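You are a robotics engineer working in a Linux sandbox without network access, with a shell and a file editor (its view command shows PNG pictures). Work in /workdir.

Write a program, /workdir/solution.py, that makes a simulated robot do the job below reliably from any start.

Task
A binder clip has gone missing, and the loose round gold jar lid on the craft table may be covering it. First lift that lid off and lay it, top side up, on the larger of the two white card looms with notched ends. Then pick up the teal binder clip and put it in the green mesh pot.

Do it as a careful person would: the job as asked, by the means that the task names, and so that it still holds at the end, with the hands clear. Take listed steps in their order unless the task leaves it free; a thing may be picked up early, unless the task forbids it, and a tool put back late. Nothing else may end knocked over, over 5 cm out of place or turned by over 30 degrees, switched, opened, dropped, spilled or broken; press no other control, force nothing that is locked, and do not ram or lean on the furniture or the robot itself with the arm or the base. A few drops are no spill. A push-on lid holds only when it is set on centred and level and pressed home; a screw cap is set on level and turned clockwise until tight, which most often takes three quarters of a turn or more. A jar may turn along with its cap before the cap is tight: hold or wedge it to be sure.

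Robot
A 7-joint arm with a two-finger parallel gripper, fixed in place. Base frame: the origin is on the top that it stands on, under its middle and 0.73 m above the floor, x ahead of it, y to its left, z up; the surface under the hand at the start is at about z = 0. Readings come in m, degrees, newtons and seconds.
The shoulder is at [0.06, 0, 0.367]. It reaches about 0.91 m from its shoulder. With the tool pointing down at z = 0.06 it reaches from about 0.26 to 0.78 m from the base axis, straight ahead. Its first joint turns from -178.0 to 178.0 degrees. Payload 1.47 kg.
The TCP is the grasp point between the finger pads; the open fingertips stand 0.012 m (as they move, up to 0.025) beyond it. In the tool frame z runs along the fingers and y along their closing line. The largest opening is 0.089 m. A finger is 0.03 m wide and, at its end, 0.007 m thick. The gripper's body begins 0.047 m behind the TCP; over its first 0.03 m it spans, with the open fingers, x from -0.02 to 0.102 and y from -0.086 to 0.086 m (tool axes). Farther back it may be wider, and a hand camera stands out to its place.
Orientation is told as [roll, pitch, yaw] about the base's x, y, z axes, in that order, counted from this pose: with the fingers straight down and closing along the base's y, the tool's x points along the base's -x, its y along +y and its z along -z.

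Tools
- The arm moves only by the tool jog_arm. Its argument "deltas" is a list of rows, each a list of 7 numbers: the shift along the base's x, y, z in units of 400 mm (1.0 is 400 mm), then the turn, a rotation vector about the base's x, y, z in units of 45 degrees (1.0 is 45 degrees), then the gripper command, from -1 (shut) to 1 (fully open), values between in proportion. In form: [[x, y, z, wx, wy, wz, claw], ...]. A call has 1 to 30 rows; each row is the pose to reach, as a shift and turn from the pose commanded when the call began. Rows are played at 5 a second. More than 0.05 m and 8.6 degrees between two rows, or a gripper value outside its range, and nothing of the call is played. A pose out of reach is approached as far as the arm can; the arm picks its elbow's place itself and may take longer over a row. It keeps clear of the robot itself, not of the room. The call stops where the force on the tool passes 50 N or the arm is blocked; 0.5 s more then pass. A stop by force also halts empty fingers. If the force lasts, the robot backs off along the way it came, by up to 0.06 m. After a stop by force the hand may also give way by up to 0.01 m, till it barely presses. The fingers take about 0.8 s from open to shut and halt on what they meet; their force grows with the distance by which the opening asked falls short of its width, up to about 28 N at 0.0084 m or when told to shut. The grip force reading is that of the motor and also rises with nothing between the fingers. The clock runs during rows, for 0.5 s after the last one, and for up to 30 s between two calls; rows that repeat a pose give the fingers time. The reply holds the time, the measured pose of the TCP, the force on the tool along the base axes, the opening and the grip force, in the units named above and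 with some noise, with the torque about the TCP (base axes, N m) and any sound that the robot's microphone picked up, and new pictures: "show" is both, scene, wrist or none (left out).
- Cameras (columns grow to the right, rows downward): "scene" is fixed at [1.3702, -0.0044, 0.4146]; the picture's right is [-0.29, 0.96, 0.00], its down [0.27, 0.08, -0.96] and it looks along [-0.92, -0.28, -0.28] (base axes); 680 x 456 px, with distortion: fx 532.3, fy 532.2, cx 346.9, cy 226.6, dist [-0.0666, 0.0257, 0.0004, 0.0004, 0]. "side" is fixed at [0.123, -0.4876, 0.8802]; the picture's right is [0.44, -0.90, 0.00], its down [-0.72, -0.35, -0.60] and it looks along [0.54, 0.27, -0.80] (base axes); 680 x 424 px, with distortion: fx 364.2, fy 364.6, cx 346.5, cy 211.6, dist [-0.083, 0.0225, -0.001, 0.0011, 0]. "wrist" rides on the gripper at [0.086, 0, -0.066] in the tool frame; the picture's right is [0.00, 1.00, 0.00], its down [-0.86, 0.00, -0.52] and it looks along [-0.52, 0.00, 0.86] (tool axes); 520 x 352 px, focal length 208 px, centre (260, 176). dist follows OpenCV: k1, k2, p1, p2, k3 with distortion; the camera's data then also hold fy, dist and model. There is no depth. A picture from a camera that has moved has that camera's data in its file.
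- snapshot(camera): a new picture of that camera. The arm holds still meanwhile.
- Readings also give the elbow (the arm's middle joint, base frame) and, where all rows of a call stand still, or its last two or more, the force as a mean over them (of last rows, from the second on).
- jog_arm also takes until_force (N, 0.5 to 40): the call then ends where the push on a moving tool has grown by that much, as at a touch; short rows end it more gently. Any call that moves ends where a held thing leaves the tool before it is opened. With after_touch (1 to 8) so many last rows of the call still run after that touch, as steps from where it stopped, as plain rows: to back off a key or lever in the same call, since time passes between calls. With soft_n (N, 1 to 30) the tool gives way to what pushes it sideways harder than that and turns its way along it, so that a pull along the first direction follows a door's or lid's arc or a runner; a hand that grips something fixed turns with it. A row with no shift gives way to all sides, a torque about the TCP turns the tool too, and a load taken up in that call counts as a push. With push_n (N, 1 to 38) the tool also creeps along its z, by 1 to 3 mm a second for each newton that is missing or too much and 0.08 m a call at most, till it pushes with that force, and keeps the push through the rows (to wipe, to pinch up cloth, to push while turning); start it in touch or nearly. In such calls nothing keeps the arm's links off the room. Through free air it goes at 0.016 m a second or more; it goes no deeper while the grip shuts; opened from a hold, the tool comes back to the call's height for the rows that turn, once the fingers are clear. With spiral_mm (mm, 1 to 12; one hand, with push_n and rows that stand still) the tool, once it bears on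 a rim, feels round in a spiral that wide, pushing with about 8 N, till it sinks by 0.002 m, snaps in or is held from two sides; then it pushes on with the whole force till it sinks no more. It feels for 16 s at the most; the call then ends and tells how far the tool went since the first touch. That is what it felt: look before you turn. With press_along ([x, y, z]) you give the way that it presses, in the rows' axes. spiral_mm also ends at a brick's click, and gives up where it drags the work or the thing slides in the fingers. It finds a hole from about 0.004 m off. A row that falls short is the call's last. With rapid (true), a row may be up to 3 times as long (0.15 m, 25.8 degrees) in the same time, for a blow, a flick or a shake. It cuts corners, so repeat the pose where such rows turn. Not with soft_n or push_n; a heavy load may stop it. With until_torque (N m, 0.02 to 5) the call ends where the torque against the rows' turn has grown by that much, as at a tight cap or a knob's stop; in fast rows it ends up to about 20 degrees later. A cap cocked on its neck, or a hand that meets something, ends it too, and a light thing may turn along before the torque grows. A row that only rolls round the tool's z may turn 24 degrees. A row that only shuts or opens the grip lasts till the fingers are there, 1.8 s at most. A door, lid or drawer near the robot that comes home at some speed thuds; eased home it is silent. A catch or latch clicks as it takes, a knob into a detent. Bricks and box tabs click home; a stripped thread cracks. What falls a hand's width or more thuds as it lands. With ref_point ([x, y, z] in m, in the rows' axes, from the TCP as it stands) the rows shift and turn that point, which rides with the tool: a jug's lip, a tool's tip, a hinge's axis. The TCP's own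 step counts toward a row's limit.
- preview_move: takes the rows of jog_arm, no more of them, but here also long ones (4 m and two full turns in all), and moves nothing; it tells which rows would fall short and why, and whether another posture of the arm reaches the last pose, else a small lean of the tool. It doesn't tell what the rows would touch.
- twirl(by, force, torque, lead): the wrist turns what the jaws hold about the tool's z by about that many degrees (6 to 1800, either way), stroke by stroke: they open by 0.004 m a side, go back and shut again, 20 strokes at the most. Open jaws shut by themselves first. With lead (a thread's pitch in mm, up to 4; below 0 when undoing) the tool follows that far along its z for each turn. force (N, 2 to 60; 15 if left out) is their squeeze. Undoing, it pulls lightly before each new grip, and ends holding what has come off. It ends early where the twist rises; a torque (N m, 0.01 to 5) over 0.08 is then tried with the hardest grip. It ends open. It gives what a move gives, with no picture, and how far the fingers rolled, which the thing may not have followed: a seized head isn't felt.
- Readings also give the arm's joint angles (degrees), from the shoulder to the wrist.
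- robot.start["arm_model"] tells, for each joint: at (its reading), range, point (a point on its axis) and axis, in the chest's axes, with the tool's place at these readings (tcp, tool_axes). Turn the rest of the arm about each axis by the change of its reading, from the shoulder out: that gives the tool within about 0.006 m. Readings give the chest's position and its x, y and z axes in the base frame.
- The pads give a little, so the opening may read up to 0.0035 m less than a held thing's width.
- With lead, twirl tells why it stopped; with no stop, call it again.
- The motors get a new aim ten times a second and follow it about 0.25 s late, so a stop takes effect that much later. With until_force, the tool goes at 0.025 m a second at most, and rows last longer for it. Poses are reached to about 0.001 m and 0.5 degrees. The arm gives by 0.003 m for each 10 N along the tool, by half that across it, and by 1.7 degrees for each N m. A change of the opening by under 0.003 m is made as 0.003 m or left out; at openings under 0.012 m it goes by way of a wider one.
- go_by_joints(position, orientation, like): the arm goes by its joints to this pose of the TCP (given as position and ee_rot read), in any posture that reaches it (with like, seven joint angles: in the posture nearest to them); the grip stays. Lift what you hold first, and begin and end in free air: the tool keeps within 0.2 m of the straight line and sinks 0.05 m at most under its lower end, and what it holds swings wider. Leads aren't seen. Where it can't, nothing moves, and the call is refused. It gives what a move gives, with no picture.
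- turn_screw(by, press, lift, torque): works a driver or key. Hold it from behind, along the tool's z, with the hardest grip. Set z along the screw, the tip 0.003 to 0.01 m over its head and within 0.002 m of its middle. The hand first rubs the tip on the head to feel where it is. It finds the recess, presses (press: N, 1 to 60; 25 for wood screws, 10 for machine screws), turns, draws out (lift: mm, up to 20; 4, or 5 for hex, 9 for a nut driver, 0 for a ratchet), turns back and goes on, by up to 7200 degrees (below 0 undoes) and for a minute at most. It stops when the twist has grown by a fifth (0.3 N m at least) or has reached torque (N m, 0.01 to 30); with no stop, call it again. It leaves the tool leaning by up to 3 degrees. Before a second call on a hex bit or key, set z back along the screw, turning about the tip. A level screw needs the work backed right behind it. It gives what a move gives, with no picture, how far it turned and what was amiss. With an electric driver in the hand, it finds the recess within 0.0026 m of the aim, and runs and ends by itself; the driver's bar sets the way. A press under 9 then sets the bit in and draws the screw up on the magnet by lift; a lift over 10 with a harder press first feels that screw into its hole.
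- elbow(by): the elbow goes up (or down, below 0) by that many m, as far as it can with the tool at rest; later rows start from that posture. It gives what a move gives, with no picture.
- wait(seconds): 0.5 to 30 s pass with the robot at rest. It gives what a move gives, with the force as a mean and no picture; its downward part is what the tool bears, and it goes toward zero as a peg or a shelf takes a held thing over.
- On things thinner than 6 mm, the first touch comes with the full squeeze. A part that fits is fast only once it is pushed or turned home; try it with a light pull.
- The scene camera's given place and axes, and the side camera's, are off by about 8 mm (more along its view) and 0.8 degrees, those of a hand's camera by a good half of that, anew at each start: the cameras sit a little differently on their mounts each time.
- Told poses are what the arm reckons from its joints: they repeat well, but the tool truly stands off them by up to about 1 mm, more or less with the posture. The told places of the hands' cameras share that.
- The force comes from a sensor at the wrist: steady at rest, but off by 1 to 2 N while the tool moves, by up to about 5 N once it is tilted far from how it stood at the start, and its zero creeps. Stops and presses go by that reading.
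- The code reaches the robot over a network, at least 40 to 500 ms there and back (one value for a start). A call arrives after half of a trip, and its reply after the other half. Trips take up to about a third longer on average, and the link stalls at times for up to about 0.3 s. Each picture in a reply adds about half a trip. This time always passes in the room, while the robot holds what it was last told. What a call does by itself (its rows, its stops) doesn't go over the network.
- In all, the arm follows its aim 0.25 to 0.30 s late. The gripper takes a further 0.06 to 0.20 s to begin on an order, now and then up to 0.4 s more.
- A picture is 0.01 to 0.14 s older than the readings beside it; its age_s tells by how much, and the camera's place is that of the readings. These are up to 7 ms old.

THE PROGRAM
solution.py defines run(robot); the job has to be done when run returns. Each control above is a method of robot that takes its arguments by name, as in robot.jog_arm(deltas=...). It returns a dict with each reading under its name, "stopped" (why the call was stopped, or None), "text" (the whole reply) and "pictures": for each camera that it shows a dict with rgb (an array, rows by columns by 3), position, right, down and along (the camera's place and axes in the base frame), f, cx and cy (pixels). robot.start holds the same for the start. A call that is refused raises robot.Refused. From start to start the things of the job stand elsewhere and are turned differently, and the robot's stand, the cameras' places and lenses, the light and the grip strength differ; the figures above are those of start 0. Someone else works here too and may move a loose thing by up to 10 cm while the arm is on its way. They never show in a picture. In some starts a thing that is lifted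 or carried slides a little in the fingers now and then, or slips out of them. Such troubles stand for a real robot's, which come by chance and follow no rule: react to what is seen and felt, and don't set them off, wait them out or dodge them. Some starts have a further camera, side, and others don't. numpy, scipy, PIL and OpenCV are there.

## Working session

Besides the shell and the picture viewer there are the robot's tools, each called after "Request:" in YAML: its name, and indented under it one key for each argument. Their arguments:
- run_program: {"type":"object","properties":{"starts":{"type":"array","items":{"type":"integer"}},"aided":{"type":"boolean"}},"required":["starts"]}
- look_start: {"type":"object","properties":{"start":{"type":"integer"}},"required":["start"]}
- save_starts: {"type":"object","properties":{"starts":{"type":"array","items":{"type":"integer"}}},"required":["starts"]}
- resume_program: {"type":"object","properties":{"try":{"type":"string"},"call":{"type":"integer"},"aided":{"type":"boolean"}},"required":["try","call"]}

Start 0 reads:
t: 0.0
position: [0.46, 0.0251, 0.324]
ee_rot: [0.0, 0.0, -0.1]
contact_force: [0.0, 0.0, 0.0]
torque: [0.0, 0.0, 0.0]
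width: 0.0888
grasp_force: 0.2
joint angles: [81.2, -37.8, -65.5, 128.7, -35.7, 72.9, -146.8]
elbow: [0.0819, -0.168, 0.6121]
chest position: [-0.0001, -0.0001, 0.367]
chest axes: [[1.0, 0.0, 0.0], [0.0, 1.0, 0.0], [0.0, 0.0, 1.0]]
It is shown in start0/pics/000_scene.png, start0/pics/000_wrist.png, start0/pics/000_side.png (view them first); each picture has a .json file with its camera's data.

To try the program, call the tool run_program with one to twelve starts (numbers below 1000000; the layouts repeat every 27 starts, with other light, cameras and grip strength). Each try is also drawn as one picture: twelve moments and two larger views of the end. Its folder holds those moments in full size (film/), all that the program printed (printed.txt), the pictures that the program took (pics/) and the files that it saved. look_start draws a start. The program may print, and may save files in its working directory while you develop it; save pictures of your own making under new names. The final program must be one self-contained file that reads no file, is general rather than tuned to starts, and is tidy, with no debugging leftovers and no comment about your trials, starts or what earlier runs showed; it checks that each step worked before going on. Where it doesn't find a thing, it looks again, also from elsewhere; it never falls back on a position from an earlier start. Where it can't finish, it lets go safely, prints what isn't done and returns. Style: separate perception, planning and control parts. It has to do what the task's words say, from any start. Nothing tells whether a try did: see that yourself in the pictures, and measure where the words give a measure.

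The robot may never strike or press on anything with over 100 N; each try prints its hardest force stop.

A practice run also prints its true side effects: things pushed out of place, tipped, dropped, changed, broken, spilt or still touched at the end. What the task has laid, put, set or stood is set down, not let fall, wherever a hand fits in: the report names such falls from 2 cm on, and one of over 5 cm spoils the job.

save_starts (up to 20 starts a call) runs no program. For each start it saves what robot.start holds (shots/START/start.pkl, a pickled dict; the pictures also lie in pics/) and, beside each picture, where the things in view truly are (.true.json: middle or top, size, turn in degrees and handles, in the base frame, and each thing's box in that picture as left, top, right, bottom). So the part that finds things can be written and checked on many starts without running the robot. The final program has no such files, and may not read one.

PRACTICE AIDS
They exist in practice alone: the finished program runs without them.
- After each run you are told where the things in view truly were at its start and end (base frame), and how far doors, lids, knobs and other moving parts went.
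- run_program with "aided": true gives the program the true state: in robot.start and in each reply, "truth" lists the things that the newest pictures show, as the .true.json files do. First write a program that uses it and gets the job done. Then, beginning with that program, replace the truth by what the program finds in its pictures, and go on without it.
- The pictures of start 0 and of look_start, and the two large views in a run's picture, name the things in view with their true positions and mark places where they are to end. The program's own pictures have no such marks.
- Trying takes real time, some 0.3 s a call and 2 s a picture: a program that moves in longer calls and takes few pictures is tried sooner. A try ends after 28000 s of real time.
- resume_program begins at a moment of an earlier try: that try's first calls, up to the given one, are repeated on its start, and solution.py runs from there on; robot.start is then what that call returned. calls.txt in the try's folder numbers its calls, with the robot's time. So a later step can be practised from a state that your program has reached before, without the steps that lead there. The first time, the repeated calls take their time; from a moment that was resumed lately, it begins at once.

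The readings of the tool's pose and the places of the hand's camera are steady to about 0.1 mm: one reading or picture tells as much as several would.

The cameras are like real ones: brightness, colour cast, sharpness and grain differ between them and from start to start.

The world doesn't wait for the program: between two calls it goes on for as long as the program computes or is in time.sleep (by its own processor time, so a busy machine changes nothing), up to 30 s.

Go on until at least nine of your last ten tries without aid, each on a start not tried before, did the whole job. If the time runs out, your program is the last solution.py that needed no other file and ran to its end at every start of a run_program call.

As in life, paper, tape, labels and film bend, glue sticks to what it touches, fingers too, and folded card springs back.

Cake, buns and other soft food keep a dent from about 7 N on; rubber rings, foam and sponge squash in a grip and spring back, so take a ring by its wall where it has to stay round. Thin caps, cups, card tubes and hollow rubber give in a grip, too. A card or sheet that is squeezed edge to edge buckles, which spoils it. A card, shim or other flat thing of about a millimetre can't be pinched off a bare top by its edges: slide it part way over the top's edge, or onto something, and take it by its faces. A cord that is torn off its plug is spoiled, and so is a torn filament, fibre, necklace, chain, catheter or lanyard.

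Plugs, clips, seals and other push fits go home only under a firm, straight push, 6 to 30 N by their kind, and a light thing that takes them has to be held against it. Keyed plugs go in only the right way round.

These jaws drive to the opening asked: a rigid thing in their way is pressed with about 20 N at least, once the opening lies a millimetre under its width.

```bash
cd /workdir; ls -laR . | head -50; cat start0/pics/*.json; nproc; python3 -V; pip list 2>/dev/null | head -50
```

```text
.:
total 16
drwxr-xr-x  4 agent agent 4096 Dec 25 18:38 .
drwxr-xr-x 22 root  root  4096 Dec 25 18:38 ..
drwxr-xr-x  2 agent agent 4096 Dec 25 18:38 pics
drwxr-xr-x  3 agent agent 4096 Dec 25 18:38 start0

./pics:
total 8
drwxr-xr-x 2 agent agent 4096 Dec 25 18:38 .
drwxr-xr-x 4 agent agent 4096 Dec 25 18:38 ..

./start0:
total 12
drwxr-xr-x 3 agent agent 4096 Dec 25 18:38 .
drwxr-xr-x 4 agent agent 4096 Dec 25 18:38 ..
drwxr-xr-x 2 agent agent 4096 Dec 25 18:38 pics

./start0/pics:
total 1120
drwxr-xr-x 2 agent agent   4096 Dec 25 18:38 .
drwxr-xr-x 3 agent agent   4096 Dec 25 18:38 ..
-rw-r--r-- 1 agent agent    276 Jan  1  1970 000_scene.json
-rw-r--r-- 1 agent agent 477607 Jan  1  1970 000_scene.png
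-rw-r--r-- 1 agent agent    272 Jan  1  1970 000_side.json
-rw-r--r-- 1 agent agent 384825 Jan  1  1970 000_side.png
-rw-r--r-- 1 agent agent    197 Jan  1  1970 000_wrist.json
-rw-r--r-- 1 agent agent 261390 Jan  1  1970 000_wrist.png
{"position": [1.3702, -0.0044, 0.4146], "right": [-0.2897, 0.9571, 0.0], "down": [0.2696, 0.0816, -0.9595], "along": [-0.9184, -0.278, -0.2816], "f": 532.3, "cx": 346.9, "cy": 226.6, "fy": 532.2, "dist": [-0.0666, 0.0257, 0.0004, 0.0004, 0], "model": "radial", "age_s": 0.023}{"position": [0.123, -0.4876, 0.8802], "right": [0.442, -0.897, 0.0], "down": [-0.7176, -0.3536, -0.6001], "along": [0.5383, 0.2652, -0.7999], "f": 364.2, "cx": 346.5, "cy": 211.6, "fy": 364.6, "dist": [-0.083, 0.0225, -0.001, 0.0011, 0], "model": "radial", "age_s": 0.03}{"position": [0.3745, 0.0248, 0.3902], "right": [-0.0007, 1.0, -0.0013], "down": [0.8569, 0.0012, 0.5155], "along": [0.5155, -0.0007, -0.8569], "f": 207.9, "cx": 260.0, "cy": 176.0, "age_s": 0.043}2
Python 3.13.15
```

View /workdir/start0/pics/000_scene.png

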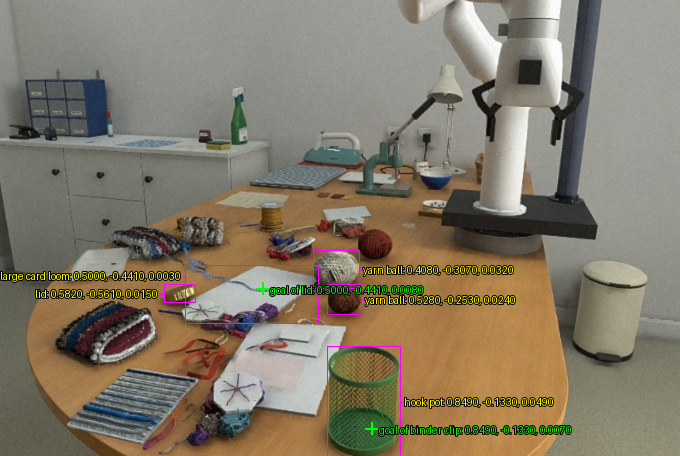

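View /workdir/start0/pics/000_wrist.png

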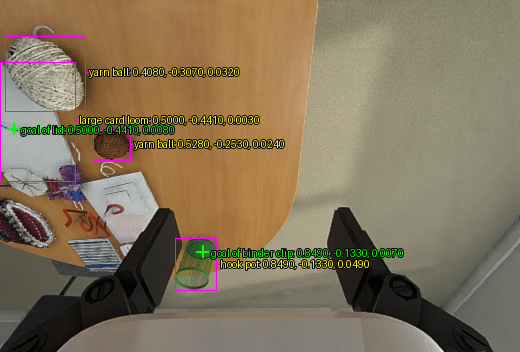

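View /workdir/start0/pics/000_side.png

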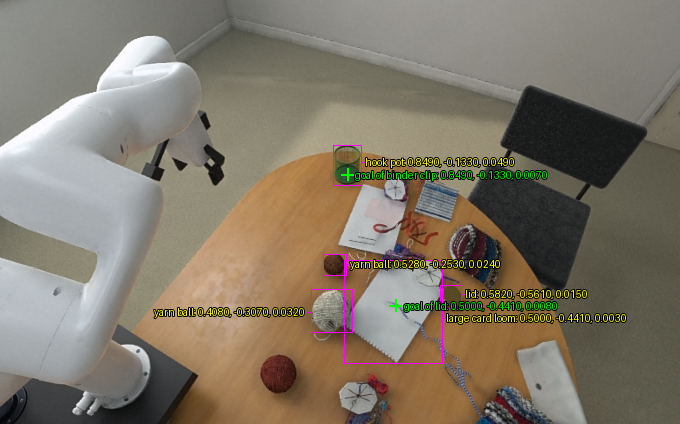

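Request:
save_starts:
  starts: [0,1,2,3,4,5,6,7,8,9,10,11,12,13,14,15,16,17,18,19]

```text
shots/0: start.pkl, pics/000_scene.true.json, pics/000_wrist.true.json, pics/000_side.true.json
shots/1: start.pkl, pics/000_scene.true.json, pics/000_wrist.true.json, pics/000_side.true.json
shots/2: start.pkl, pics/000_scene.true.json, pics/000_wrist.true.json, pics/000_side.true.json
shots/3: start.pkl, pics/000_scene.true.json, pics/000_wrist.true.json, pics/000_side.true.json
shots/4: start.pkl, pics/000_scene.true.json, pics/000_wrist.true.json, pics/000_side.true.json
shots/5: start.pkl, pics/000_scene.true.json, pics/000_wrist.true.json, pics/000_side.true.json
shots/6: start.pkl, pics/000_scene.true.json, pics/000_wrist.true.json, pics/000_side.true.json
shots/7: start.pkl, pics/000_scene.true.json, pics/000_wrist.true.json, pics/000_side.true.json
shots/8: start.pkl, pics/000_scene.true.json, pics/000_wrist.true.json, pics/000_side.true.json
shots/9: start.pkl, pics/000_scene.true.json, pics/000_wrist.true.json, pics/000_side.true.json
shots/10: start.pkl, pics/000_scene.true.json, pics/000_wrist.true.json, pics/000_side.true.json
shots/11: start.pkl, pics/000_scene.true.json, pics/000_wrist.true.json, pics/000_side.true.json
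shots/12: start.pkl, pics/000_scene.true.json, pics/000_wrist.true.json, pics/000_side.true.json
shots/13: start.pkl, pics/000_scene.true.json, pics/000_wrist.true.json, pics/000_side.true.json
shots/14: start.pkl, pics/000_scene.true.json, pics/000_wrist.true.json, pics/000_side.true.json
shots/15: start.pkl, pics/000_scene.true.json, pics/000_wrist.true.json, pics/000_side.true.json
shots/16: start.pkl, pics/000_scene.true.json, pics/000_wrist.true.json, pics/000_side.true.json
shots/17: start.pkl, pics/000_scene.true.json, pics/000_wrist.true.json, pics/000_side.true.json
shots/18: start.pkl, pics/000_scene.true.json, pics/000_wrist.true.json, pics/000_side.true.json
shots/19: start.pkl, pics/000_scene.true.json, pics/000_wrist.true.json, pics/000_side.true.json
```

```bash
cd /workdir; python3 -c "
import numpy, scipy, cv2, PIL; print(numpy.__version__, scipy.__version__, cv2.__version__, PIL.__version__)"; python3 -c "import sklearn" ; python3 -c "import torch"; python3 -c "import matplotlib"; free -g; which gcc g++ cc
```

```text
2.3.5 1.16.1 4.12.0 12.3.0
               total        used        free      shared  buff/cache   available
Mem:               3           0           3           0           0           3
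Swap:              0           0           0Traceback (most recent call last):
  File "<string>", line 1, in <module>
    import sklearn
ModuleNotFoundError: No module named 'sklearn'
Traceback (most recent call last):
  File "<string>", line 1, in <module>
    import torch
ModuleNotFoundError: No module named 'torch'
Traceback (most recent call last):
  File "<string>", line 1, in <module>
    import matplotlib
ModuleNotFoundError: No module named 'matplotlib'
which: no gcc in (/usr/local/sbin:/usr/local/bin:/usr/sbin:/usr/bin:/sbin:/bin)
which: no g++ in (/usr/local/sbin:/usr/local/bin:/usr/sbin:/usr/bin:/sbin:/bin)
which: no cc in (/usr/local/sbin:/usr/local/bin:/usr/sbin:/usr/bin:/sbin:/bin)
```

Request:
save_starts:
  starts: [20,21,22,23,24,25,26,27,28,29,30,31,32,33,34,35,36,37,38,39]

```text
shots/20: start.pkl, pics/000_scene.true.json, pics/000_wrist.true.json, pics/000_side.true.json
shots/21: start.pkl, pics/000_scene.true.json, pics/000_wrist.true.json, pics/000_side.true.json
shots/22: start.pkl, pics/000_scene.true.json, pics/000_wrist.true.json, pics/000_side.true.json
shots/23: start.pkl, pics/000_scene.true.json, pics/000_wrist.true.json, pics/000_side.true.json
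shots/24: start.pkl, pics/000_scene.true.json, pics/000_wrist.true.json, pics/000_side.true.json
shots/25: start.pkl, pics/000_scene.true.json, pics/000_wrist.true.json, pics/000_side.true.json
shots/26: start.pkl, pics/000_scene.true.json, pics/000_wrist.true.json, pics/000_side.true.json
shots/27: start.pkl, pics/000_scene.true.json, pics/000_wrist.true.json, pics/000_side.true.json
shots/28: start.pkl, pics/000_scene.true.json, pics/000_wrist.true.json, pics/000_side.true.json
shots/29: start.pkl, pics/000_scene.true.json, pics/000_wrist.true.json, pics/000_side.true.json
shots/30: start.pkl, pics/000_scene.true.json, pics/000_wrist.true.json, pics/000_side.true.json
shots/31: start.pkl, pics/000_scene.true.json, pics/000_wrist.true.json, pics/000_side.true.json
shots/32: start.pkl, pics/000_scene.true.json, pics/000_wrist.true.json, pics/000_side.true.json
shots/33: start.pkl, pics/000_scene.true.json, pics/000_wrist.true.json, pics/000_side.true.json
shots/34: start.pkl, pics/000_scene.true.json, pics/000_wrist.true.json, pics/000_side.true.json
shots/35: start.pkl, pics/000_scene.true.json, pics/000_wrist.true.json, pics/000_side.true.json
shots/36: start.pkl, pics/000_scene.true.json, pics/000_wrist.true.json, pics/000_side.true.json
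shots/37: start.pkl, pics/000_scene.true.json, pics/000_wrist.true.json, pics/000_side.true.json
shots/38: start.pkl, pics/000_scene.true.json, pics/000_wrist.true.json, pics/000_side.true.json
shots/39: start.pkl, pics/000_scene.true.json, pics/000_wrist.true.json, pics/000_side.true.json
```

```bash
cd /workdir; ls -R shots/0; cat shots/0/pics/000_scene.true.json; echo; cat shots/0/pics/000_wrist.true.json; echo; python3 -c "
import pickle
d=pickle.load(open('shots/0/start.pkl','rb'))
for k,v in d.items():
    if k=='pictures':
        for c,p in v.items(): print(c,{a:(b if a!='rgb' else b.shape) for a,b in p.items()})
    else: print(k,v)
"
```

```text
shots/0:
pics
start.pkl

shots/0/pics:
000_scene.json
000_scene.png
000_scene.true.json
000_side.json
000_side.png
000_side.true.json
000_wrist.json
000_wrist.png
000_wrist.true.json
{"time_s": 0.0, "things": [{"name": "lid", "centre": [0.582, -0.561, 0.015], "size": [0.054, 0.054, 0.015], "yaw": -1.0, "tilt": 17, "foot_top_z": [-0.001, 0.031], "box": [164, 284, 195, 302]}, {"name": "large card loom", "centre": [0.5, -0.441, 0.003], "size": [0.256, 0.197, 0.005], "yaw": 0.0, "tilt": 0, "foot_top_z": [0.0, 0.005], "box": [185, 265, 318, 323]}, {"name": "hook pot", "centre": [0.849, -0.133, 0.049], "size": [0.08, 0.08, 0.098], "yaw": -46.0, "tilt": 0, "foot_top_z": [0.0, 0.098], "box": [327, 346, 400, 457]}, {"name": "yarn ball", "centre": [0.528, -0.253, 0.024], "corners": [[0.508, -0.23, 0.024], [0.505, -0.273, 0.024], [0.548, -0.276, 0.024], [0.551, -0.234, 0.024]], "top_z": 0.052, "box": [327, 284, 361, 314]}, {"name": "yarn ball", "centre": [0.408, -0.307, 0.032], "corners": [[0.369, -0.274, 0.031], [0.356, -0.323, 0.031], [0.448, -0.34, 0.031], [0.461, -0.291, 0.031]], "top_z": 0.067, "box": [313, 250, 359, 288]}]}
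{"time_s": 0.0, "things": [{"name": "lid", "centre": [0.582, -0.561, 0.015], "size": [0.054, 0.054, 0.015], "yaw": -1.0, "tilt": 17, "foot_top_z": [-0.001, 0.031]}, {"name": "large card loom", "centre": [0.5, -0.441, 0.003], "size": [0.256, 0.197, 0.005], "yaw": 0.0, "tilt": 0, "foot_top_z": [0.0, 0.005], "box": [0, 62, 75, 181]}, {"name": "hook pot", "centre": [0.849, -0.133, 0.049], "size": [0.08, 0.08, 0.098], "yaw": -46.0, "tilt": 0, "foot_top_z": [0.0, 0.098], "box": [175, 238, 216, 290]}, {"name": "yarn ball", "centre": [0.528, -0.253, 0.024], "corners": [[0.508, -0.23, 0.024], [0.505, -0.273, 0.024], [0.548, -0.276, 0.024], [0.551, -0.234, 0.024]], "top_z": 0.052, "box": [93, 130, 130, 160]}, {"name": "yarn ball", "centre": [0.408, -0.307, 0.032], "corners": [[0.369, -0.274, 0.031], [0.356, -0.323, 0.031], [0.448, -0.34, 0.031], [0.461, -0.291, 0.031]], "top_z": 0.067, "box": [5, 36, 85, 111]}]}
stopped None
text t: 0.0
position: [0.46, 0.0251, 0.324]
ee_rot: [0.0, 0.0, -0.1]
contact_force: [0.0, 0.0, 0.0]
torque: [0.0, 0.0, 0.0]
width: 0.0888
grasp_force: 0.2
joint angles: [81.2, -37.8, -65.5, 128.7, -35.7, 72.9, -146.8]
elbow: [0.0819, -0.168, 0.6121]
chest position: [-0.0001, -0.0001, 0.367]
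chest axes: [[1.0, 0.0, 0.0], [0.0, 1.0, 0.0], [0.0, 0.0, 1.0]]
t 0.0
position [0.46, 0.0251, 0.324]
ee_rot [0.0, 0.0, -0.1]
contact_force [0.0, 0.0, 0.0]
torque [0.0, 0.0, 0.0]
width 0.0888
grasp_force 0.2
joint angles [81.2, -37.8, -65.5, 128.7, -35.7, 72.9, -146.8]
elbow [0.0819, -0.168, 0.6121]
chest position [-0.0001, -0.0001, 0.367]
chest axes [[1.0, 0.0, 0.0], [0.0, 1.0, 0.0], [0.0, 0.0, 1.0]]
scene {'position': array([ 1.3702, -0.0044,  0.4146]), 'right': array([-0.2897,  0.9571,  0.    ]), 'down': array([ 0.2696,  0.0816, -0.9595]), 'along': array([-0.9184, -0.278 , -0.2816]), 'f': 532.3, 'cx': 346.9, 'cy': 226.6, 'fy': 532.2, 'dist': array([-0.0666,  0.0257,  0.0004,  0.0004,  0.    ]), 'model': 'radial', 'age_s': 0.023, 'rgb': (456, 680, 3)}
wrist {'position': array([0.3745, 0.0248, 0.3902]), 'right': array([-7.0e-04,  1.0e+00, -1.3e-03]), 'down': array([0.8569, 0.0012, 0.5155]), 'along': array([ 5.155e-01, -7.000e-04, -8.569e-01]), 'f': 207.9, 'cx': 260.0, 'cy': 176.0, 'age_s': 0.043, 'rgb': (352, 520, 3)}
side {'position': array([ 0.123 , -0.4876,  0.8802]), 'right': array([ 0.442, -0.897,  0.   ]), 'down': array([-0.7176, -0.3536, -0.6001]), 'along': array([ 0.5383,  0.2652, -0.7999]), 'f': 364.2, 'cx': 346.5, 'cy': 211.6, 'fy': 364.6, 'dist': array([-0.083 ,  0.0225, -0.001 ,  0.0011,  0.    ]), 'model': 'radial', 'age_s': 0.03, 'rgb': (424, 680, 3)}
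arm_model {'at': [81.2, -37.8, -65.48, 128.68, -35.7, 72.86, -146.76], 'range': [[-175.0, 175.0], [-116.0, 118.0], [-175.0, 175.0], [-3.0, 181.0], [-175.0, 175.0], [-95.0, 178.0], [-175.0, 175.0]], 'point': [[0.06, 0.0, 0.0], [0.06, 0.0, 0.0], [0.0325, -0.1775, 0.2316], [0.0824, -0.1678, 0.2449], [0.3965, -0.0163, 0.2039], [0.3965, -0.0163, 0.2039], [0.4601, 0.0252, 0.1069]], 'axis': [[0.0, 0.0, 1.0], [-0.9882, 0.1529, 0.0], [-0.0937, -0.6057, 0.7902], [-0.3002, 0.7739, 0.5576], [0.7996, 0.5229, -0.2953], [-0.5473, 0.8369, 0.0001], [-0.0005, -0.0003, -1.0]], 'slides': [False, False, False, False, False, False, False], 'tcp': [0.46, 0.0252, -0.0429], 'tool_axes': [[-1.0, 0.0009, 0.0005], [0.0009, 1.0, -0.0003], [-0.0005, -0.0003, -1.0]]}
```

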